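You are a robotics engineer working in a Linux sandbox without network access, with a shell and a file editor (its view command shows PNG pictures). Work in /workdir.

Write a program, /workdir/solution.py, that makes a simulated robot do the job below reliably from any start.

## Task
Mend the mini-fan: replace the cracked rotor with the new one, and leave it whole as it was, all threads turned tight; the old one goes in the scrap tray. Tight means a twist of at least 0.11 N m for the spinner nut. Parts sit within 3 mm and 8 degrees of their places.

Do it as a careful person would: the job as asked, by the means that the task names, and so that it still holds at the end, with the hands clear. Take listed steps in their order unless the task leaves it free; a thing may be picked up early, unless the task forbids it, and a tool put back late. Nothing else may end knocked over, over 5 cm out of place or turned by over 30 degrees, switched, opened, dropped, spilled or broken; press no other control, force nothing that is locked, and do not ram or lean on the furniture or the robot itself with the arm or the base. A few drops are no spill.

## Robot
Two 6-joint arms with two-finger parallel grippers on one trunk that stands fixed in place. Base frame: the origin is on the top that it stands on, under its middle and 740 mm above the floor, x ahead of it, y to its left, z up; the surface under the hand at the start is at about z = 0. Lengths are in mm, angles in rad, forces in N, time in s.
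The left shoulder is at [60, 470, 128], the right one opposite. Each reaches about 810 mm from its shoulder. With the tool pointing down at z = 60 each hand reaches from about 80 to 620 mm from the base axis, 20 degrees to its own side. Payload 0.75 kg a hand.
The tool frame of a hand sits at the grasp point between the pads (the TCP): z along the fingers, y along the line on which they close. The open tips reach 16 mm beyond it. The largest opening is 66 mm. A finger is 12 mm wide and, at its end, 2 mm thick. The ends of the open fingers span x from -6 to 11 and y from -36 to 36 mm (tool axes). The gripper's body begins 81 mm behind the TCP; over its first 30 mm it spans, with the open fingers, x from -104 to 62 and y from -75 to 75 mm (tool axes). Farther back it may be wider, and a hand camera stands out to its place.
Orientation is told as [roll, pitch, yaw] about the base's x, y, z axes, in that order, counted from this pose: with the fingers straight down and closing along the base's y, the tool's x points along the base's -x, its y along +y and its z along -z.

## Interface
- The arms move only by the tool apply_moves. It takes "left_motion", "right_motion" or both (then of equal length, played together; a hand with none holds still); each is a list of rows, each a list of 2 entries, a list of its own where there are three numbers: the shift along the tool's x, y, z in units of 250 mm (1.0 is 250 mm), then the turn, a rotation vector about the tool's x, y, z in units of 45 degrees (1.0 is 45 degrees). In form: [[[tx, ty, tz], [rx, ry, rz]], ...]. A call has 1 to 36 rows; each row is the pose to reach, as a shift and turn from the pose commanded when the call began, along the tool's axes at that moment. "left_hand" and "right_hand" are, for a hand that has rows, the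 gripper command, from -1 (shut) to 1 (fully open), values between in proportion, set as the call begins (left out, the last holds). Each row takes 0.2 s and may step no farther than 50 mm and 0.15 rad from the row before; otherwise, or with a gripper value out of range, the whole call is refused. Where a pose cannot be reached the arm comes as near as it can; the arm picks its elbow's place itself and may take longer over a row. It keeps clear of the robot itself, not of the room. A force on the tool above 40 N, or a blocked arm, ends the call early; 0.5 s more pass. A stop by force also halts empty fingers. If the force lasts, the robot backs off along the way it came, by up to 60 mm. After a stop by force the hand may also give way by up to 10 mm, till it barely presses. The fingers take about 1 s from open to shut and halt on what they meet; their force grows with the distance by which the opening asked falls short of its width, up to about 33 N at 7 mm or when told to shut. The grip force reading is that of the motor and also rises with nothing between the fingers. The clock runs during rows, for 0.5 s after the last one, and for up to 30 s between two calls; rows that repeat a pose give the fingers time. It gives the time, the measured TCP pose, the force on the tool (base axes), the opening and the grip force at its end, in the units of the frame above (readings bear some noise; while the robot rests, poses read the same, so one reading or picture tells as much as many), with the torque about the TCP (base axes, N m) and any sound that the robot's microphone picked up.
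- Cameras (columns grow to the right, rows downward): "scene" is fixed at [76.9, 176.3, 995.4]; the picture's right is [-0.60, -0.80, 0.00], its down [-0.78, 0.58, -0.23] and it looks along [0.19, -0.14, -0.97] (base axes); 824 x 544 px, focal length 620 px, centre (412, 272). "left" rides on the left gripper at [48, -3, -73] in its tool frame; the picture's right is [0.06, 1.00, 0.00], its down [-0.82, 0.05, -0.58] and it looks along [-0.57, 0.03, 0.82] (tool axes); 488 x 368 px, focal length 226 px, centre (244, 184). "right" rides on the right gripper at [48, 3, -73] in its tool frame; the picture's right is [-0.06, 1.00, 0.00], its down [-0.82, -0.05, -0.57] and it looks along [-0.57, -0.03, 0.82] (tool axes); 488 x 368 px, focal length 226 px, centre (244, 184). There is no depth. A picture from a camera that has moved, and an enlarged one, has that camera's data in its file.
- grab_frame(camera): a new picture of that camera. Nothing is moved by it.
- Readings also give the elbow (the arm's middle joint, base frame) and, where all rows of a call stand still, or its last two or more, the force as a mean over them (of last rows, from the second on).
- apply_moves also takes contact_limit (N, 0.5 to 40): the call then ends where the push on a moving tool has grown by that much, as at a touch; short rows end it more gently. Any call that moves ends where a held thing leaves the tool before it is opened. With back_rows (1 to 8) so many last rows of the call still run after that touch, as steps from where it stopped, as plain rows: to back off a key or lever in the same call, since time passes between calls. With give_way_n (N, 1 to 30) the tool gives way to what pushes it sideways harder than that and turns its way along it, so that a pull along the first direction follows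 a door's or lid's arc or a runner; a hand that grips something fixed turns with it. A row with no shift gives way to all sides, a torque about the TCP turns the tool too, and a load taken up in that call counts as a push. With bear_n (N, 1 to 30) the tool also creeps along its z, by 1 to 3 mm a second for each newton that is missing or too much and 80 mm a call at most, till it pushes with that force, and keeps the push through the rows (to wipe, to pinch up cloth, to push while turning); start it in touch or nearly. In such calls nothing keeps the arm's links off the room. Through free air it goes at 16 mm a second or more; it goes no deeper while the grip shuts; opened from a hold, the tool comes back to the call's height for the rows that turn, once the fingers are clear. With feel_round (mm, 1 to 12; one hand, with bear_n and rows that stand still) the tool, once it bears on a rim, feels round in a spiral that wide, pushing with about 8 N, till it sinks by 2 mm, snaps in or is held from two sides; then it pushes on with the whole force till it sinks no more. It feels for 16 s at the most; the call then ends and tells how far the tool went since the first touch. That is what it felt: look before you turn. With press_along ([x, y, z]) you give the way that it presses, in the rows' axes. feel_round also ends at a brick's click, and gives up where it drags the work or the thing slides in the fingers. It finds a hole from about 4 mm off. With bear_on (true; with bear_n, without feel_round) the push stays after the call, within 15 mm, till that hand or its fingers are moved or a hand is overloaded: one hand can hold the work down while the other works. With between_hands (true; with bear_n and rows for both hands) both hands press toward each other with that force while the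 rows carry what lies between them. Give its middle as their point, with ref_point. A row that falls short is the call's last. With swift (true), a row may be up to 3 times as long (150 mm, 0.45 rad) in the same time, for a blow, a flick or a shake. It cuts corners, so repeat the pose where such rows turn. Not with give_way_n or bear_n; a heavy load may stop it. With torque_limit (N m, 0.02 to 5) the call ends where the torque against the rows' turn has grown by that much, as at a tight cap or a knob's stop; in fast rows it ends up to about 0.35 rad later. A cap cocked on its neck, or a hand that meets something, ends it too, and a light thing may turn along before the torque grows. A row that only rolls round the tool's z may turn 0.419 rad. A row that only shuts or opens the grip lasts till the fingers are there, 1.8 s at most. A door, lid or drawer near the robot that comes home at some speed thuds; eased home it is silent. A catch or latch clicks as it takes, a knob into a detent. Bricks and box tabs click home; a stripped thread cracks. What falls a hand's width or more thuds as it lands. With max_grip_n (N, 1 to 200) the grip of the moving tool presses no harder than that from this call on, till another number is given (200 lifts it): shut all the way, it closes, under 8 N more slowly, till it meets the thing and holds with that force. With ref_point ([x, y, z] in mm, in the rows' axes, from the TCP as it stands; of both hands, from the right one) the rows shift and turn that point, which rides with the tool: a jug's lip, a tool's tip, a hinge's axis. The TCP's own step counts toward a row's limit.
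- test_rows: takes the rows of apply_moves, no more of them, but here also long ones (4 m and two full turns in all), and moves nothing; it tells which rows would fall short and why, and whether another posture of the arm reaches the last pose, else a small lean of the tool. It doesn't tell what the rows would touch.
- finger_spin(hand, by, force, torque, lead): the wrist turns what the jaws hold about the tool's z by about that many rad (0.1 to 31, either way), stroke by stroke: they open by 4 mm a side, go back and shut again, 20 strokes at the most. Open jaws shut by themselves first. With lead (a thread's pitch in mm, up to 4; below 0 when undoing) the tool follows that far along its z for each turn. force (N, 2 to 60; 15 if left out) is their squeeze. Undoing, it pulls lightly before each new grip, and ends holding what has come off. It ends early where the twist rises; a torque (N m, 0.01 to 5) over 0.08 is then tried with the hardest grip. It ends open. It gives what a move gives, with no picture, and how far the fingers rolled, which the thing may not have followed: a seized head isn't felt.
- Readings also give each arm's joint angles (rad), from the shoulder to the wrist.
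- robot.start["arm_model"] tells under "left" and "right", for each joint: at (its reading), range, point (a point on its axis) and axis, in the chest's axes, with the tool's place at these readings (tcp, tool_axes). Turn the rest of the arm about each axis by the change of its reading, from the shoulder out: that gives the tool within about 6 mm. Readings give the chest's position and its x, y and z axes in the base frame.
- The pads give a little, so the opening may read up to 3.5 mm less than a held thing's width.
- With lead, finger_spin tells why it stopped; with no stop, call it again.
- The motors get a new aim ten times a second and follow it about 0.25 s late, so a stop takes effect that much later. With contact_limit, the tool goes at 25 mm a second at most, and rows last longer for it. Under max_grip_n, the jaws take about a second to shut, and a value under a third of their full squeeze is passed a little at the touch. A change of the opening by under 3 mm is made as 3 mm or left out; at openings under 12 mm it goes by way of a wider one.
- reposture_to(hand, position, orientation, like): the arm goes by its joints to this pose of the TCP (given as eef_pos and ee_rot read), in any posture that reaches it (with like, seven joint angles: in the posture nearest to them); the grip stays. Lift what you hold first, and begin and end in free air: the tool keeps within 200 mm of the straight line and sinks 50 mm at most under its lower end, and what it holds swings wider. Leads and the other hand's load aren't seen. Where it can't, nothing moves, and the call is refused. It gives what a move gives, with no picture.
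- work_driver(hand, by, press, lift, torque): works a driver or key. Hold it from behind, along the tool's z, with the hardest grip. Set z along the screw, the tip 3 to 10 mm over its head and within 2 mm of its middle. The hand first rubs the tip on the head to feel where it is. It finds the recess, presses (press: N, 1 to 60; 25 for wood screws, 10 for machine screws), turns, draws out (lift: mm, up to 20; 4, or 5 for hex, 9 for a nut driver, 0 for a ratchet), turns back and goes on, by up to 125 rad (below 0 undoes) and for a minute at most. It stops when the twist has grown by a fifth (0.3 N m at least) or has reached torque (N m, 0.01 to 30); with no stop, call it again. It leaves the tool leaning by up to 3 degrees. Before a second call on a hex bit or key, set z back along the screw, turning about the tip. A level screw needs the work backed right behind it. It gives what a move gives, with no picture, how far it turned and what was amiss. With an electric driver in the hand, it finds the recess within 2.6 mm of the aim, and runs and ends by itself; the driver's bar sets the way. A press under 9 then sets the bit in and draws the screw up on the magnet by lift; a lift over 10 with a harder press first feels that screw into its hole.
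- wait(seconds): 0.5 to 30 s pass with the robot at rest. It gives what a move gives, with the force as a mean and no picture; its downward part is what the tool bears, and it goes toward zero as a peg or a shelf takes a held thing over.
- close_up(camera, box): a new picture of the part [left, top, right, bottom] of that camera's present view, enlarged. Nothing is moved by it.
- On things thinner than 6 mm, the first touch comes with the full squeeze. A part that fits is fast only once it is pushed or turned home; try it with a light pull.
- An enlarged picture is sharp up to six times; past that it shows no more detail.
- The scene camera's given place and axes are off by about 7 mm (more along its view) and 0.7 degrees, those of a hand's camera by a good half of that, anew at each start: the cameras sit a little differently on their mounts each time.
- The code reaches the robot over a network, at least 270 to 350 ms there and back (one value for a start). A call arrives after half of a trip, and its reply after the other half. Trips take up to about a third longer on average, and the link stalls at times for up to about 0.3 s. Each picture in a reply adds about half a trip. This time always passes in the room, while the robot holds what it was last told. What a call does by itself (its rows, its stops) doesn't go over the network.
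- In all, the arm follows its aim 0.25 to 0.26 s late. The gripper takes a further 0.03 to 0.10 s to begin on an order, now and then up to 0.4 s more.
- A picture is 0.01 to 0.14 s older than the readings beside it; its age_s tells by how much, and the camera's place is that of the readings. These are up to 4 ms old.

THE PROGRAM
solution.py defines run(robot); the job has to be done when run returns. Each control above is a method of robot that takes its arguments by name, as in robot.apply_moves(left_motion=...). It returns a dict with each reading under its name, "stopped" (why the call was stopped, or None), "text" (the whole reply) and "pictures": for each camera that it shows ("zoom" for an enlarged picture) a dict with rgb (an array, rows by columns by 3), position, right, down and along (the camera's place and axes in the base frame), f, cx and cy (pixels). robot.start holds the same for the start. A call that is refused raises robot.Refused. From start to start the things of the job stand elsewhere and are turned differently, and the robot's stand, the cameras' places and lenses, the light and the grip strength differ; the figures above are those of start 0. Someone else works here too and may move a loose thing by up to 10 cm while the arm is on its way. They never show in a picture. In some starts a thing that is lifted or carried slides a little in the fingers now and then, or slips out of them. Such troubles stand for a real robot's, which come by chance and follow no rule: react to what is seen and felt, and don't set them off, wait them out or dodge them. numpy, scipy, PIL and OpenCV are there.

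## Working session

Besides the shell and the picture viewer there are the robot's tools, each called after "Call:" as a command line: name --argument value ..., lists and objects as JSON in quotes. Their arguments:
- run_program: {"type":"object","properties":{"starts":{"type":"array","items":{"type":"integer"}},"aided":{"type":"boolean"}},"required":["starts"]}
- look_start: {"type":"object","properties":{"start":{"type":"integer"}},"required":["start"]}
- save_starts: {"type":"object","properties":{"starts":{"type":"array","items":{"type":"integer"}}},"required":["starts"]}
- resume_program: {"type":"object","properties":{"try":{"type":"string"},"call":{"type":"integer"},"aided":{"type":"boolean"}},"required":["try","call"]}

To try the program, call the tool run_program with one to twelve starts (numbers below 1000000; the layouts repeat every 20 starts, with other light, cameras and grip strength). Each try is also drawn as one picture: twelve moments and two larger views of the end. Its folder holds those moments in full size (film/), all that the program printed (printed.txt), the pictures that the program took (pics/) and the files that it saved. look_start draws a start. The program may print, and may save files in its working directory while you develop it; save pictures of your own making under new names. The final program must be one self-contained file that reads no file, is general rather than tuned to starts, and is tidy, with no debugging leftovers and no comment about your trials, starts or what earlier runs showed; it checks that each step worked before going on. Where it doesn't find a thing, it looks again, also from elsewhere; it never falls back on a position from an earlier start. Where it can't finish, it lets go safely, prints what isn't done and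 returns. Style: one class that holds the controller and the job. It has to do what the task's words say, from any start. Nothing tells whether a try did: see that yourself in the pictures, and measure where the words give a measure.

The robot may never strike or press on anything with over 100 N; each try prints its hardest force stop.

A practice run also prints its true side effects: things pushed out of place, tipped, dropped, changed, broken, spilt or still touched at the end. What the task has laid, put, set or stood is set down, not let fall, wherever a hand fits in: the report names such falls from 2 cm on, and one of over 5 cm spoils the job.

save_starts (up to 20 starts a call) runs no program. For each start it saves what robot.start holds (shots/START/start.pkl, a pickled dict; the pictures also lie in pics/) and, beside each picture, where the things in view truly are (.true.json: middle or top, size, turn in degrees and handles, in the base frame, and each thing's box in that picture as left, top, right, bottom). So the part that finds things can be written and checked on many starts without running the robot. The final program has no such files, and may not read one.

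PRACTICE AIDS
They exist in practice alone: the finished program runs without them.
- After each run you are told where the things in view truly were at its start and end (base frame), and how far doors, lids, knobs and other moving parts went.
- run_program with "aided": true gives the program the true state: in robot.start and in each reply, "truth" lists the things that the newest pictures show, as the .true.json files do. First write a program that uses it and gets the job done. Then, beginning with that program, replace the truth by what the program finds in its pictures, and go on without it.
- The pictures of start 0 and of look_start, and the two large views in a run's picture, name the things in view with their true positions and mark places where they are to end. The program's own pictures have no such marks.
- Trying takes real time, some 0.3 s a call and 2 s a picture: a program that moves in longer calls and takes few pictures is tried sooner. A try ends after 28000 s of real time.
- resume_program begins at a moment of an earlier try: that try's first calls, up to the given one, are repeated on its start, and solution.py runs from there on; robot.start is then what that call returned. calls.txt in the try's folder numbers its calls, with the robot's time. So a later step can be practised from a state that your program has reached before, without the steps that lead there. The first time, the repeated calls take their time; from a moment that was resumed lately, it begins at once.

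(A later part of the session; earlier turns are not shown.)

```bash
cd /workdir && sed -n 1,420p src/e_job.py
```

```text
# ---------------------------------------------------------------- the controller and the job

class FanRepair:
    """A step that doesn't work raises RuntimeError and is tried again from a fresh look."""

    def __init__(self, robot):
        self.robot = robot
        self.readings = robot.start
        self.left, self.right = self.make_hand("left"), self.make_hand("right")
        self.worker = self.helper = None
        self.guard = make_part("guard", GUARD, None, 77, 42, 40, 9.5, 37.6)
        self.nut = make_part("nut", NUT, "orange", 15, 14, 30, 9.5, 16.6)
        self.collar = make_part("collar", COLLAR, "gold", 13, 8, 26, 6, 2.6)
        self.old = make_part("cracked rotor", HUB, "tan", 67, 24, 38, 7.5, -5.4)
        self.new = make_part("new rotor", HUB, "blue", 67, 24, 38, 7.5, -5.4)
        self.parts = [self.guard, self.nut, self.collar, self.old, self.new]
        for part in self.parts[:4]:
            part.place = "fan"
        self.fan = Bag(pos=None, axis=UP, steadied=False)  # pos is the middle of the rim
        self.board = self.tray = None
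        self.scene_error = np.zeros(3)
        self.sounds = ""

    def make_hand(self, name):
        """`lean` turns the tool's axes as read into those that its camera finds; `aim` is the joints' command."""
        start = self.robot.start
        hand = Bag(name=name, side=SIDE[name], lean=np.eye(3), held=None, grasp=None, camera_error=np.zeros(3),
                   chain=arm_chain(start["arm_model"][name], np.array(start["chest position"])))
        pos, axes = self.pose(hand)
        picture = start["pictures"][name]
        hand.camera_pos, hand.camera_axes = axes.T @ (picture["position"] - pos), camera_axes(picture) @ axes
        hand.aim = self.joints(hand)
        return hand

    # ------------------------------------------------------------ moving

    def call(self, control, **arguments):
        try:
            reply = getattr(self.robot, control)(**arguments)
        except self.robot.Refused as refusal:
            raise RuntimeError(f"{control} was refused: {refusal}") from refusal
        if "left_eef_pos" in reply:
            self.readings = reply
        self.sounds += str(reply.get("heard", ""))
        return reply

    def read(self, hand, key):
        return np.array(self.readings[f"{hand.name}_{key}"], float)

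    def pose(self, hand):
        axes = Rotation.from_euler("xyz", self.read(hand, "ee_rot")).as_matrix() @ DOWN
        return self.read(hand, "eef_pos"), hand.lean @ axes

    def joints(self, hand):
        pos, axes = self.pose(hand)
        return inverse(hand.chain, pos, hand.lean.T @ axes, self.read(hand, "joint angles")[hand.chain.moving])

    def send(self, hand, rows, gap=None, **options):
        options[f"{hand.name}_motion"] = rows
        if gap is not None:
            options[f"{hand.name}_hand"] = float(np.clip(2 * gap / FULL_GAP - 1, -1, 1))
        reply = self.call("apply_moves", **options)
        if hand.held and self.read(hand, "finger_gap") < hand.held.width - 9:
            part, hand.held = hand.held, None
            if part.place == "hand":
                part.pos, part.axis, part.place = self.pose(hand)[0] - 10 * UP, UP, "loose"
            hand.aim = self.joints(hand)
            raise RuntimeError(f"the {part.name} left the fingers")
        return reply

    def move(self, hand, pos, axes=None, pace=36.0, pressing=False, **options):
        """Goes straight to a pose, with each joint's command ahead of it by its lag. True if nothing stopped it.

        When `pressing`, the pose lies beyond what the tool will touch, and the soft arm bears on that.
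        """
        first, first_axes = self.pose(hand)
        rotation = np.zeros(3) if axes is None else turn_vector(axes @ first_axes.T)
        count = int(min(35, 1 + np.ceil(1.57 * max(length(pos - first) / pace, length(rotation) / 0.11))))
        start = joints = moved = self.joints(hand)
        lag, way, aims = np.clip(hand.aim - start, 1.5 * LAG_DOWN, 1.5 * LAG_UP), np.zeros(6), [hand.aim]
        for share in (1 - np.cos(np.pi * np.arange(1, count + 1) / count)) / 2:
            between = hand.lean.T @ turn(share * rotation) @ first_axes
            joints = inverse(hand.chain, first + share * (pos - first), between, joints)
            turning = (np.abs(joints - moved) > 0.0015) | (np.sign(joints - moved) == way)
            way = np.where(turning, np.sign(joints - moved), way)
            moved = np.where(turning, joints, moved)
            lag = np.where(way > 0, LAG_UP, np.where(way < 0, LAG_DOWN, lag))
            aims.append(moved + lag)
        poses = [forward(hand.chain, aim)[:2] for aim in aims]
        origin, frame = poses[0]
        rows = [row(frame.T @ (p - origin), turn_vector(frame.T @ a)) for p, a in poses[1:]]
        reply = self.send(hand, rows + rows[-1:], **options)
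        now = self.joints(hand)
        if reply["stopped"] and "contact_limit" in options:
            (here, here_axes, _), end, along = forward(hand.chain, now), poses[-1][0], unit(pos - first)
            hand.aim = inverse(hand.chain, end + along * (along @ (here - end)), here_axes, now)
        elif reply["stopped"]:
            hand.aim = now
        elif pressing:
            hand.aim = aims[-1]
        else:
            lag = np.clip(aims[-1] - now, LAG_DOWN - 0.003, LAG_UP + 0.003)
            sliding = (np.sign(now - start) == way) & (np.abs(now - start) > 0.004)
            hand.aim = now + np.where(sliding, 0.7 * np.where(way > 0, LAG_UP, LAG_DOWN) + 0.3 * lag, lag)
        return not reply["stopped"]

    def reach(self, hand, pos, axes=None, within=2.0, **options):
        """Moves to a pose in free air and makes up for what it falls short."""
        for _ in range(4):
            if not self.move(hand, pos, axes, **options):
                raise RuntimeError(f"the {hand.name} hand was stopped on its way")
            miss = length(self.pose(hand)[0] - pos)
            if miss < within:
                return
        if miss > within + 12:
            raise RuntimeError(f"the {hand.name} hand can't reach {np.round(pos)}")

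    def settle(self, hand):
        """Puts the command where the joints have no wish to creep."""
        (origin, frame, _), hand.aim = forward(hand.chain, hand.aim), self.joints(hand) + (LAG_UP + LAG_DOWN) / 2
        pos, axes, _ = forward(hand.chain, hand.aim)
        self.send(hand, [row(frame.T @ (pos - origin), turn_vector(frame.T @ axes))])

    def near_fan(self, a, b, margin):
        return self.fan.pos is not None and distance_to_path(self.fan.pos, a, b) < RIM_RADIUS + margin

    def travel(self, hand, pos, axes, within=5.0, gap=None):
        """Goes up, across and down, as low as clears the things on the way."""
        here = self.pose(hand)[0]
        part = hand.held
        hang = TIPS + (part.height - part.bite if part else 0)
        height = max(70, 58 + hang)
        if self.near_fan(here, pos, 38 + (part.radius if part else 40)):
            tops = [self.fan.pos[2] + SHAFT_TIP]
            tops += [p.pos[2] + 3 for p in self.parts if p.place != "hand" and p.pos is not None]
            height = max(tops) + hang + 12
        if length((pos - here)[:2]) > 12:
            if here[2] < height - 3:
                self.reach(hand, at_height(here, height), within=6)
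            if pos[2] < height - 3:
                self.reach(hand, at_height(pos, height), axes, within=9, gap=gap)
        self.reach(hand, pos, axes, within, gap=gap)

    def rest(self, hand):
        self.travel(hand, np.array([130.0, 290.0 * hand.side, 200.0]), upright(), within=15)

    def set_gap(self, hand, gap):
        self.send(hand, [row()], gap)
        if abs(self.read(hand, "finger_gap") - gap) > 3 and self.read(hand, "grasp_force") < 20:
            self.send(hand, [row()] * 3)
        return float(self.read(hand, "finger_gap"))

    def roll(self, hand, angle, step=0.415, sink=0.0, gap=None, **options):
        """Turns the wrist, clockwise from above if the angle is positive. Gives the angle that it made."""
        before = self.joints(hand)[5]
        count = int(np.clip(np.ceil(abs(angle) / step), 1, 35))
        rows = [row((0, 0, sink), (0, 0, angle * i / count)) for i in range(0 if sink else 1, count + 1)]
        self.send(hand, rows if gap is None else [row()] + rows, gap, **options)
        pos, axes, _ = forward(hand.chain, hand.aim)
        hand.aim = inverse(hand.chain, pos + sink * axes[:, 2], axes, hand.aim)
        hand.aim[5] = self.joints(hand)[5]
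        return before - hand.aim[5]

    # ------------------------------------------------------------ looking

    def look(self, hand, target=None, size=None):
        """A view from the hand's camera, enlarged round `target` if one is given."""
        if target is None:
            picture = self.call("grab_frame", camera=hand.name)["pictures"][hand.name]
        else:
            pos, axes = self.pose(hand)
            whole = self.robot.start["pictures"][hand.name]
            q = hand.camera_axes @ (axes.T @ (target - pos) - hand.camera_pos - hand.camera_error)
            full = np.array(whole["rgb"].shape[1::-1], float)
            half = full / 2 * np.clip(2 * whole["f"] * size / max(q[2], 1) / full[1], 1 / 6, 1)
            middle = np.clip(whole["f"] * q[:2] / max(q[2], 1) + [whole["cx"], whole["cy"]], half, full - half)
            box = [int(v) for v in np.r_[middle - half, middle + half]]
            picture = self.call("close_up", camera=hand.name, box=box)["pictures"]["zoom"]
        axes = camera_axes(picture).T @ hand.camera_axes
        pos = picture["position"] - axes @ hand.camera_pos
        axes = hand.lean @ axes
        view = make_view(picture, pos + axes @ (hand.camera_pos + hand.camera_error), hand.camera_axes @ axes.T)
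        view.tool, view.tool_axes, view.whole = pos, axes, view.free.copy()
        for block in finger_blocks(self.read(hand, "finger_gap")):
            hide(view, pos + block @ axes.T)
        return view

    def look_at_scene(self):
        view = make_view(self.call("grab_frame", camera="scene")["pictures"]["scene"])
        view.position -= self.scene_error
        return view

    def calibrate(self, hand):
        """Finds where the hand's camera truly sits, from where it sees the fingers."""
        for yaw in (0.0, 0.5, -0.5, 1.0):
            self.reach(hand, np.array([130.0, 290.0 * hand.side, 200.0]), upright(yaw * hand.side), 15, gap=FULL_GAP)
            pos, axes = self.pose(hand)
            view = self.look(hand, pos + 8 * axes[:, 2], 42)
            view.free = view.whole
            found = fit([view], finger_outline(FULL_GAP), view.tool, view.tool_axes, 6.5, 0.003)
            if found.score > 0.75:
                hand.camera_error -= view.tool_axes.T @ (found.pos - view.tool)
                return
        raise RuntimeError(f"the {hand.name} camera doesn't show the fingers")

    def detect(self, view, model, coarse, guess, axis, radius, enough=0.55):
        """The best fit of an outline within `radius` of the guess, or None."""
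        axes = swing(UP, axis)
        best = None
        for _, place in search_outline(view, coarse, guess, axes, radius)[:2]:
            found = fit([view], model, place, axes, 5.0, 0.07)
            if found.score > enough and found.count > 25 and (best is None or found.count > best.count):
                best = found
                if found.score > 0.8:
                    break
        return best

    def level_on_fan(self, hand, found, over_rim):
        """Takes the fan's axis as the true vertical, and corrects the hand's lean and the fan's place by it."""
        tool, correction = self.pose(hand)[0], swing(found.axis, UP)
        hand.lean = correction @ hand.lean
        self.fan.pos = tool + correction @ (found.pos - tool) - over_rim * UP
        for part in self.parts:
            if part.place == "fan":
                part.pos, part.axis = self.fan.pos + part.seat * UP, UP

    def see_rim(self):
        view = self.look(self.worker)
        enough = 0.3 if self.worker.held in (self.old, self.new) else 0.5
        found = fit([view], RIM, self.fan.pos, np.eye(3), 2.5, 0.025)
        if found.score < enough:
            found = self.detect(view, RIM, RIM, self.fan.pos, UP, 40 if self.fan.steadied else 120, enough)
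        if found is None:
            raise RuntimeError("the fan's rim isn't in sight")
        self.level_on_fan(self.worker, found, 0)

    def see_close(self, hand, part, spread=2.5, lean=0.05):
        """Measures a part that is about where it is thought to be. False if it isn't there."""
        view = self.look(hand, part.pos - 4 * part.axis, min(part.width, 2 * part.radius) / 2 + 10) \
            if part is not self.guard else self.look(hand)
        found = fit([view], part.model, part.pos, swing(UP, part.axis), spread, lean)
        if found.score < 0.6:
            found = self.detect(view, part.model, part.coarse, part.pos, part.axis, 14)
        if found is None or (part.colour and self.colour_share(view, part, found) < 0.4):
            return False
        part.pos, part.axis = found.pos, found.axis
        return True

    @staticmethod
    def colour_share(view, part, found):
        points = found.pos + ring(0.33 * part.width, 0, ANY)["point"] @ swing(UP, found.axis).T
        return has_colour(sample(view.rgb, project(view, points)[None]), part.colour).mean()

    def see_in_hand(self, hand):
        """Measures how the held part sits in the fingers."""
        part = hand.held
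        pos, axes = self.pose(hand)
        part.pos, part.axis = pos + axes @ hand.grasp.pos, axes @ hand.grasp.axis
        if not self.see_close(hand, part):
            raise RuntimeError(f"the {part.name} has shifted in the fingers")
        hand.grasp = Bag(pos=axes.T @ (part.pos - pos), axis=axes.T @ part.axis)

    def candidates(self, view, part, centre, radius):
        if part is self.guard:
            return [place for score, place in search_outline(view, part.coarse, centre, np.eye(3), radius) if score > 0.12]
        found = search_colour(view, part.colour, part.radius, centre - 0.4 * part.height * UP, radius)
        return [at_height(place, centre[2]) for score, place in found if score > 0.15]

    def resting_places(self, part, pos):
        """Where the top of a part may be that was last seen at or over `pos`."""
        if part.place == "fan":
            return [at_height(pos, self.fan.pos[2] + part.seat)]
        places = []
        if self.near_fan(pos, pos, part.radius) and pos[2] > 60:
            levels = (SHAFT_TIP + 4, 2, -12, -26)
            places = [at_height(pos, self.fan.pos[2] + level + part.height) for level in levels]
        if not self.near_fan(pos, pos, 38):
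            places.append(pos if abs(pos[2] - BOARD_TOP - part.height) < 20 else at_height(pos, BOARD_TOP + part.height))
        return places

    def guesses(self, hand, part):
        """Where a part may be: where it was, then wherever the cameras show something like it."""
        top = RIM_HEIGHT + part.seat if part.place == "fan" else BOARD_TOP + part.height
        if part.pos is not None:
            yield from self.resting_places(part, part.pos)
        middle = np.array([280.0, 0.0, top])
        self.rest(hand)
        for place in self.candidates(self.look_at_scene(), part, middle, 580)[:2]:
            yield from self.resting_places(part, place)
        for x, y in ((130, 290), (130, 90), (300, 290), (300, 90), (20, 200)):
            self.travel(hand, np.array([x, y * hand.side, 190.0]), upright(), within=15)
            for place in self.candidates(self.look(hand), part, np.array([x + 60, y * hand.side, top]), 280)[:1]:
                yield from self.resting_places(part, place)

    def grip_pose(self, hand, part, bite):
        """The tool pose along the part's axis with the fingertips `bite` below its top."""
        axes = swing(UP, part.axis) @ upright(self.free_yaw(hand, part.pos))
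        aside = 0 if part is self.nut else 1.5
        return part.pos + (TIPS - bite) * part.axis - aside * axes[:, 0], axes

    def free_yaw(self, hand, pos):
        """The hand's bracket juts out ahead; near the leaflet it is turned to the side."""
        return 1.1 * hand.side if self.board is not None and pos[0] > self.board[0] + 70 else 0.0

    def in_reach(self, hand, pos, height=70.0):
        shoulder = hand.chain.points[1]
        return 150 < length((pos - shoulder)[:2]) < np.sqrt(598 ** 2 - (height + 200 - shoulder[2]) ** 2)

    def find(self, hand, part):
        """Finds a loose part, or the guard on the fan, and leaves the hand close over it."""
        for guess in self.guesses(hand, part):
            for _ in range(3):
                if not self.in_reach(hand, guess, guess[2] + 25):
                    break
                part.pos, part.axis = guess, UP
                self.travel(hand, *self.grip_pose(hand, part, -18 if part.place == "fan" else -50), 9, FULL_GAP)
                view = self.look(hand)
                found = self.detect(view, part.model, part.coarse, guess, UP, 45)
                if found and (not part.colour or self.colour_share(view, part, found) > 0.4):
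                    part.pos, part.axis = found.pos, found.axis
                    if part.place == "fan" and not self.fan.steadied:
                        self.level_on_fan(hand, found, part.seat)
                    self.travel(hand, *self.grip_pose(hand, part, -8), 4, part.width + 16)
                    if self.see_close(hand, part, 4.0, 0.07):
                        if part.place == "fan" and not self.fan.steadied:
                            self.level_on_fan(hand, part, part.seat)
                        return
                    continue
                nearby = self.candidates(view, part, guess, 140)
                if not nearby or length(nearby[0] - guess) < 15 or (guess[2] < 60 and self.near_fan(*nearby[:1] * 2, 38)):
                    break
                guess = nearby[0]
        raise RuntimeError(f"the {part.name} wasn't found")

    def survey(self):
        """Finds the fan, the new rotor and the tray, and gives each hand its role."""
        for hand in (self.left, self.right):
            self.calibrate(hand)
        middle = np.array([330.0, 0.0, RIM_HEIGHT + self.guard.seat])
        views = [self.look_at_scene(), self.look(self.left), self.look(self.right)]
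        places = [p for view in views for p in search_outline(view, GUARD_COARSE, middle, np.eye(3), 330)]
        if not places:
            raise RuntimeError("the fan wasn't found")
        self.guard.pos = max(places, key=lambda p: p[0])[1]
        self.fan.pos = at_height(self.guard.pos, RIM_HEIGHT)
        self.worker, self.helper = (self.left, self.right) if self.fan.pos[1] > 15 else (self.right, self.left)
        rotors = [p for view in views for p in search_colour(view, "blue", self.new.radius, at_height(middle, 22), 580)]
        if rotors:
            self.new.pos = at_height(max(rotors, key=lambda p: p[0])[1], BOARD_TOP + self.new.height)
        self.find(self.worker, self.guard)
        self.board = self.fan.pos.copy()
        in_scene = search_outline(views[0], GUARD_COARSE, self.guard.pos, np.eye(3), 40)
        if in_scene and in_scene[0][0] > 0.22:
            self.scene_error = in_scene[0][1] - self.guard.pos
        trays = [p for view in views for p in search_colour(view, "red", TRAY_HALF, at_height(middle, 28), 580, True)]
        if not trays:
            raise RuntimeError("the scrap tray wasn't found")
        self.tray = max(trays, key=lambda p: p[0])[1] - self.scene_error

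    # ------------------------------------------------------------ handling

    def straddle(self, hand, part, bite):
        """Puts the open fingers round a part that has just been measured under them."""
        pos, axes = self.grip_pose(hand, part, bite)
        for _ in range(4):
            self.move(hand, pos, axes, pace=10)
            miss = length(self.pose(hand)[0] - pos)
            if miss < 1.7:
                break
        if miss > 5:
            raise RuntimeError(f"the fingers don't get round the {part.name}")

    def shut_on(self, hand, part):
        if not part.width - 5 < self.set_gap(hand, 0) < part.width + 2:
            raise RuntimeError(f"the fingers didn't close on the {part.name}")
        pos, axes = self.pose(hand)
        hand.held, hand.grasp = part, Bag(pos=axes.T @ (part.pos - pos) * (1, 0, 1), axis=axes.T @ part.axis)

    def grasp(self, hand, part):
        self.straddle(hand, part, part.bite)
        self.shut_on(hand, part)

    def take(self, hand, part):
        """Picks up a loose part, unless the hand has it already."""
        if hand.held is not part:
            self.find(hand, part)
            self.grasp(hand, part)
            part.place = "hand"

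    def held_top(self, hand):
        pos, axes = self.pose(hand)
        return pos + axes @ hand.grasp.pos

    def release(self, hand, place):
        part, hand.held = hand.held, None
        part.pos, part.axis, part.place = self.held_top(hand), UP, place
        self.move(hand, self.pose(hand)[0], gap=part.width + 12)
        pos, axes = self.pose(hand)
        self.reach(hand, pos - (part.bite + 20) * axes[:, 2], within=9)

    def tool_for(self, hand, top, yaw=None):
        """The tool pose that holds the part upright with the middle of its top at `top`."""
        axes = self.pose(hand)[1] if yaw is None else upright(yaw)
        axes = swing(axes @ hand.grasp.axis, UP) @ axes
        return top - axes @ hand.grasp.pos, axes

    def free_spot(self, part, near, hands):
        """The level, empty spot nearest to `near` that these hands reach."""
        taken = [(np.zeros(3), 52), (self.fan.pos, 100)] + [(h.chain.points[0], 108) for h in (self.left, self.right)]
        taken += [(p.pos, p.radius + 8) for p in self.parts if p.place == "loose" and p is not part and p.pos is not None]
        room = max(part.radius, 26) + 8
        spots = [np.array([x, y, 0.0]) for x in range(20, 400, 6) for y in range(-360, 361, 6)]
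        for spot in sorted(spots, key=lambda s: length((s - near)[:2])):
            inward = BOARD_HALF - np.abs(spot - self.board)[:2]
            if ((inward.min() > part.radius + 8 or inward[0] < -part.radius - 8)
                    and all(length((spot - pos)[:2]) > radius + room for pos, radius in taken)
                    and np.abs(spot - self.tray)[:2].max() > TRAY_HALF + part.radius + 14
                    and all(self.in_reach(hand, spot, 100) for hand in hands)):
                return at_height(spot, BOARD_TOP if inward.min() > 0 else 0)
```

```bash
cd /workdir && sed -n 420,831p src/e_job.py
```

```text
                return at_height(spot, BOARD_TOP if inward.min() > 0 else 0)
        raise RuntimeError(f"there is no room for the {part.name}")

    def touch_down(self, hand, spot):
        """Lowers the held part on to a spot. Gives how far over the spot's height it came to rest."""
        part = hand.held
        pos, axes = self.tool_for(hand, spot + part.height * UP, 0.0)
        self.travel(hand, pos + 30 * UP, axes)
        self.see_in_hand(hand)
        pos, axes = self.tool_for(hand, spot + part.height * UP)
        self.move(hand, pos + 20 * UP, axes, pace=8, contact_limit=8)
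        for depth in (16, 30):
            self.move(hand, pos - depth * UP, axes, pace=4, contact_limit=4)
            over = self.pose(hand)[0][2] - pos[2]
            if over > 4 - depth:
                break
        return over

    def park(self, hand, part, *other_hands):
        self.take(hand, part)
        if self.touch_down(hand, self.free_spot(part, self.parking_place(part), (hand,) + other_hands)) < -12:
            raise RuntimeError(f"the {part.name} didn't touch down")
        self.release(hand, "loose")

    def parking_place(self, part):
        side = self.worker.side
        if part is self.guard:
            return np.array([self.board[0] - 240, self.board[1] / 2 + 220 * side, 0])
        if part in (self.nut, self.collar):
            return self.board + [-118, side * (110 if part is self.nut else 165), 0]
        return np.array([self.board[0] - 230, -30 * side, 0])

    # ------------------------------------------------------------ the helper's hold

    def steady_fan(self):
        """The helper takes the fan by the pivot knob on its own side."""
        hand = self.helper
        if self.fan.steadied:
            return
        out = np.array([0.0, hand.side, 0.0])
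        axes = turn(-hand.side * np.pi / 2 * UP) @ turn([0, -np.radians(58), 0]) @ DOWN
        face = self.fan.pos + PIVOT_OUT * out - PIVOT_DROP * UP
        self.reach(hand, face + 110 * out + 130 * UP, axes, 10, gap=44)
        for back, radius in ((55, 45), (26, 15), (26, 15), (26, 15)):
            tips = face - 10 * out - 2 * UP
            self.reach(hand, tips - (TIPS + back) * axes[:, 2] - 2.5 * axes[:, 0], axes)
            found = self.detect(self.look(hand, face, radius + 16), PIVOT, PIVOT, face, out, radius, 0.7)
            if found is None:
                raise RuntimeError("the fan's pivot knob wasn't found")
            moved, face = length(found.pos - face), found.pos
            if back < 30 and moved < 4:
                break
        self.reach(hand, face - 10 * out - 2 * UP - TIPS * axes[:, 2] - 2.5 * axes[:, 0], axes, 1.5, pace=10)
        if not 17 < self.set_gap(hand, 0) < 26:
            self.let_fan_go()
            raise RuntimeError("the fingers didn't close on the pivot knob")
        self.fan.steadied = True

    def ease_hold(self):
        """Lets the fan settle on its foot and takes it again."""
        self.set_gap(self.helper, 30)
        if not 17 < self.set_gap(self.helper, 0) < 26:
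            self.let_fan_go()
            self.steady_fan()

    def let_fan_go(self):
        hand = self.helper
        self.set_gap(hand, 44)
        self.fan.steadied = False
        pos, axes = self.pose(hand)
        self.reach(hand, pos - 60 * axes[:, 2], within=6)
        self.reach(hand, pos + [0, 110 * hand.side, 130], within=10)
        self.rest(hand)

    # ------------------------------------------------------------ work at the shaft

    def measure_on_fan(self, part, over):
        """Looks at the fan and at a part on it. Gives how far over its seat that is; `over` is what is expected."""
        self.see_rim()
        part.pos, part.axis = self.fan.pos + (part.seat + over) * UP, UP
        if not self.see_close(self.worker, part, 3.0, 0.02):
            raise RuntimeError(f"the {part.name} isn't on the shaft")
        return part.pos[2] - self.fan.pos[2] - part.seat

    def over_shaft(self, part, over=0.0):
        top = max(part.seat + over, SHAFT_TIP)
        self.travel(self.worker, self.fan.pos + (top + TIPS + 12) * UP, upright(), 9, part.width + 14)
        return self.measure_on_fan(part, over)

    def stroke_range(self):
        """The wrist's angles between which the worker's bracket keeps clear of the helper."""
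        hand = self.worker
        x_axis = self.pose(hand)[1][:, 0]
        ahead = self.joints(hand)[5] - np.arctan2(-x_axis[1], -x_axis[0])
        ahead = (ahead + np.pi) % (2 * np.pi) - np.pi
        low, high = sorted((ahead - 0.5 * hand.side, ahead + 2.6 * hand.side))
        return max(low, hand.chain.limits[5, 0] + 0.08), min(high, hand.chain.limits[5, 1] - 0.08)

    def wind_to(self, angle, **options):
        return self.roll(self.worker, self.joints(self.worker)[5] - angle, **options)

    def wind_back(self, way):
        """Lets the nut go and turns the wrist back for a stroke: `way` is 1 for tightening and -1 for undoing."""
        self.worker.held = None
        self.wind_to(self.stroke_range()[way > 0], gap=self.nut.width + 9)

    def stroke(self, way, **options):
        """Takes the nut afresh and turns it as far as the wrist goes. Gives the mm that it has gone along its thread."""
        self.wind_back(way)
        self.worker.held = self.nut
        return abs(self.wind_to(self.stroke_range()[way < 0], gap=0, **options)) * PITCH / (2 * np.pi)

    def face_nut(self, over, bite):
        """Measures the nut, and sets the open fingers round it for the next strokes."""
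        hand, nut = self.worker, self.nut
        hand.held = None
        self.wind_to(np.mean(self.stroke_range()) - 0.8 * hand.side, gap=nut.width + 12)
        over = self.measure_on_fan(nut, over)
        self.straddle(hand, nut, bite)
        self.settle(hand)
        return over

    def line_up(self, entry):
        """Holds the part on the fan's axis, just over the height `entry` of its top at which it meets the fan."""
        hand = self.worker
        self.travel(hand, *self.tool_for(hand, self.fan.pos + (entry + 12) * UP, 0.0))
        self.see_in_hand(hand)
        if hand.held is not self.guard:  # that hides the rim, so the last sight of it has to do
            self.see_rim()
        for clear in (5, 4, 3, 3):
            self.move(hand, *self.tool_for(hand, self.fan.pos + (entry + clear) * UP), pace=4)
            if length((self.held_top(hand) - self.fan.pos)[:2]) < 0.9:
                break

    def held_height(self):
        return self.held_top(self.worker)[2] - self.fan.pos[2]

    def press_to(self, height, **options):
        """Lowers the held part along the fan's axis toward that height of its top. Gives the height it gets to."""
        hand = self.worker
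        self.move(hand, *self.tool_for(hand, self.fan.pos + height * UP), pace=5, pressing=True, **options)
        return self.held_height()

    def enter_shaft(self, depth):
        """Gets the held part's hole over the shaft's tip, and `depth` down on it."""
        hand, part = self.worker, self.worker.held
        entry = SHAFT_TIP + part.height
        self.line_up(entry)
        if self.press_to(entry - depth) > entry - 2.5:
            self.send(hand, [row()] * 2, bear_n=8, feel_round=4)
            hand.aim = self.joints(hand) + np.where(forward(hand.chain, hand.aim)[2][2] < 0, LAG_UP, LAG_DOWN)
        if self.held_height() > entry - 2.5:
            raise RuntimeError(f"the {part.name} didn't go on to the shaft")

    # ------------------------------------------------------------ taking the fan apart

    def remove_guard(self):
        hand, guard = self.worker, self.guard
        if guard.place == "fan":
            self.find(hand, guard)
            self.grasp(hand, guard)
            pos, hold, self.sounds = self.pose(hand)[0], self.pose(self.helper)[0], ""
            for lift in (6, 12, 18, 24, 30):
                self.move(hand, pos + lift * UP, pace=4, pressing=True)
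                if "pop" in self.sounds or (self.pose(hand)[0] - pos - self.pose(self.helper)[0] + hold)[2] > 14:
                    break
            else:
                self.move(hand, pos, pace=4)
                raise RuntimeError("the guard didn't come off")
            guard.place = "hand"
            self.ease_hold()
        self.park(hand, guard)

    def remove_nut(self):
        hand, nut = self.worker, self.nut
        if nut.place == "fan":
            over = self.over_shaft(nut, nut.over)
            for goal in (THREAD / 2, THREAD + 0.6):
                if over > goal - 0.4 and goal < THREAD:
                    continue
                nut.over = over = self.face_nut(over, 9)
                while over < goal:
                    over += self.stroke(-1, step=0.2) if over < 0.3 else self.stroke(-1, torque_limit=0.25)
                    nut.over = min(over, THREAD)
                    if self.readings["stopped"]:
                        break
            nut.pos = self.fan.pos + (nut.seat + nut.over) * UP
            self.shut_on(hand, nut)
            pos = self.pose(hand)[0]
            self.move(hand, pos + 6 * UP, pace=4)
            if self.measure_on_fan(nut, nut.over + 5) < THREAD + 2:
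                self.move(hand, pos, pace=4)
                raise RuntimeError("the nut is still on its thread")
            nut.place = "hand"
            self.reach(hand, pos + 22 * UP, pace=8, within=6)
            self.wind_to(np.mean(self.stroke_range()) - 0.8 * hand.side)
        self.park(hand, nut)

    def lift_off(self, part):
        hand = self.worker
        if part.place == "fan":
            self.over_shaft(part)
            self.grasp(hand, part)
            self.reach(hand, self.pose(hand)[0] + (SHAFT_TIP - part.seat + part.height + 14) * UP, pace=10, within=6)
            part.place = "hand"

    def remove_collar(self):
        self.lift_off(self.collar)
        self.park(self.worker, self.collar)

    def remove_old_rotor(self):
        self.lift_off(self.old)
        if self.worker is self.right:
            self.scrap_old_rotor()
        else:
            self.park(self.left, self.old, self.right)

    def pass_new_rotor(self):
        """Brings the new rotor to where the right hand reaches it."""
        if self.worker is self.right:
            self.rest(self.right)
            self.park(self.left, self.new, self.right)
            self.rest(self.left)

    def see_tray(self, view):
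        found = search_colour(view, "red", TRAY_HALF, self.tray, 140, True)
        if found and found[0][0] > 0.3:
            self.tray = found[0][1]
            return True
        return False

    def scrap_old_rotor(self):
        hand, rotor = self.right, self.old
        if rotor.place == "tray":
            return
        self.take(hand, rotor)
        self.travel(hand, at_height(self.tray, 130), upright())
        if not self.see_tray(self.look(hand)) and not self.see_tray(self.look_at_scene()):
            raise RuntimeError("the scrap tray isn't in sight")
        if not -12 < self.touch_down(hand, at_height(self.tray, TRAY_FLOOR)) < 10:
            raise RuntimeError("the cracked rotor didn't come down on the tray's floor")
        self.release(hand, "loose")
        self.travel(hand, at_height(self.tray, 130), upright())
        view = self.look(hand)
        seen = self.candidates(view, rotor, rotor.pos, 60)
        if not (seen and self.see_tray(view) and np.abs(seen[0] - self.tray)[:2].max() < TRAY_HALF - rotor.radius + 8):
            raise RuntimeError("the cracked rotor doesn't lie in the tray")
        rotor.place = "tray"

    # ------------------------------------------------------------ putting it together

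    def slide_on(self, part):
        hand = self.worker
        if part.place != "fan":
            self.take(hand, part)
            self.enter_shaft(7)
            if self.held_height() > part.seat + 1:
                self.press_to(part.seat - 2)
            self.release(hand, "fan")
        if abs(self.over_shaft(part)) > 1.2:
            self.grasp(hand, part)
            self.press_to(part.seat - 4)
            self.release(hand, "fan")
            if abs(self.over_shaft(part)) > 1.2:
                raise RuntimeError(f"the {part.name} isn't seated")

    def fit_new_rotor(self):
        self.slide_on(self.new)

    def fit_collar(self):
        self.slide_on(self.collar)

    def fit_nut(self):
        """Starts the nut on its thread and runs it down."""
        hand, nut = self.worker, self.nut
        if nut.place != "fan":
            self.take(hand, nut)
            self.enter_shaft(SHAFT_TIP + nut.height - nut.seat - THREAD + 2.5)
            nut.place, nut.over = "fan", THREAD
            self.wind_to(self.stroke_range()[0], step=0.2, torque_limit=0.25)
            self.move(hand, self.pose(hand)[0])
        else:
            self.over_shaft(nut, nut.over)
        for _ in range(5):
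            nut.over = self.face_nut(nut.over, 14)
            if nut.over < 0.7:
                return
            goal = max(nut.over - 1.0, 0.5) if nut.over > THREAD - 0.7 else 0.5
            while nut.over > goal:
                nut.over -= self.stroke(1, torque_limit=0.12)
                if self.readings["stopped"]:
                    break
        raise RuntimeError("the nut doesn't run down its thread")

    def twist(self):
        """The torque with which the worker holds against the nut."""
        self.send(self.worker, [row()] * 3)
        return self.read(self.worker, "moment")[2]

    def tighten_nut(self):
        hand, nut = self.worker, self.nut
        if self.pose(hand)[0][2] > nut.pos[2] + TIPS - 8:
            self.face_nut(self.over_shaft(nut), 14)
        for _ in range(4):
            self.stroke(1, step=0.12, torque_limit=0.13)
            if self.readings["stopped"]:
                break
        self.wind_back(1)
        self.shut_on(hand, nut)
        tight = False
        for _ in range(24):
            self.roll(hand, 0.04)
            tight = self.read(hand, "moment")[2] > TIGHT and self.twist() > TIGHT
            if tight:
                break
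        self.settle(hand)
        self.release(hand, "fan")
        self.wind_to(np.mean(self.stroke_range()) - 0.8 * hand.side)
        if self.measure_on_fan(nut, 0) > 0.8 or not tight:
            raise RuntimeError("the nut isn't tight")

    def fit_guard(self):
        """Sets the guard in the rim and pushes it with the fingertips till it snaps home."""
        hand, guard = self.worker, self.guard
        if guard.place == "fan":
            self.remove_guard()
            self.over_shaft(self.nut)
        self.take(hand, guard)
        self.line_up(guard.height)
        self.sounds = ""
        self.press_to(guard.seat - 1)
        self.release(hand, "fan")
        self.check_guard()
        self.reach(hand, *self.grip_pose(hand, guard, -5), within=3, gap=0)
        self.move(hand, *self.grip_pose(hand, guard, 2), pace=4, pressing=True)
        for force in (22, 26, 30, 30):
            if "snap" not in self.sounds:
                self.send(hand, [row()] * 6, bear_n=force)
        self.send(hand, [row()] * 8, bear_n=1)
        hand.aim = self.joints(hand)
        self.reach(hand, self.pose(hand)[0] + 22 * UP, within=9)
        self.set_gap(hand, guard.width + 14)
        self.check_guard()
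        if "snap" not in self.sounds:
            raise RuntimeError("the guard didn't snap home")

    def check_guard(self):
        guard = self.guard
        if not (self.see_close(self.worker, guard) and length(guard.axis - UP) < 0.04
                and guard.pos[2] - self.fan.pos[2] < guard.seat + 2.5):
            raise RuntimeError("the guard doesn't sit level in the rim")

    def clear_hands(self):
        for hand in (self.left, self.right):
            if not (hand is self.helper and self.fan.steadied):
                self.rest(hand)
        if self.fan.steadied:
            self.let_fan_go()

    # ------------------------------------------------------------ the job

    def steps(self):
        return [self.survey, self.pass_new_rotor, self.steady_fan, self.remove_guard, self.remove_nut,
                self.remove_collar, self.remove_old_rotor, self.fit_new_rotor, self.fit_collar, self.fit_nut,
                self.tighten_nut, self.fit_guard, self.clear_hands, self.scrap_old_rotor, self.clear_hands]

    def back_off(self, hand):
        """Lets go of whatever is fast on the fan or was gripped amiss, and draws the hand back into free air."""
        if hand.held is None or hand.held.place == "fan":
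            hand.held = None
            self.move(hand, self.pose(hand)[0], gap=self.read(hand, "finger_gap") + 12)
        pos, axes = self.pose(hand)
        if pos[2] < 170:
            self.move(hand, pos - 45 * axes[:, 2], pace=12)

    def recover(self):
        for hand in (self.left, self.right):
            if not (hand is self.helper and self.fan.steadied):
                self.back_off(hand)
        if self.fan.steadied:
            self.ease_hold()

    def attempt(self, action):
        try:
            action()
        except RuntimeError as trouble:
            print(f"{action.__name__}: {trouble}")
            return False
        return True

    def set_down_all(self):
        for hand in (self.left, self.right):
            if hand.held:
                self.park(hand, hand.held)

    def run(self):
        steps = self.steps()
        for done, step in enumerate(steps):
            for _ in range(TRIES):
                if self.attempt(step):
                    break
                self.attempt(self.recover)
            else:
                self.attempt(self.set_down_all)
                self.attempt(self.clear_hands)
                print("Not done:", ", ".join(s.__name__.replace("_", " ") for s in steps[done:]))
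                return
        print("The fan is mended, and the cracked rotor lies in the scrap tray.")


def run(robot):
    FanRepair(robot).run()
```

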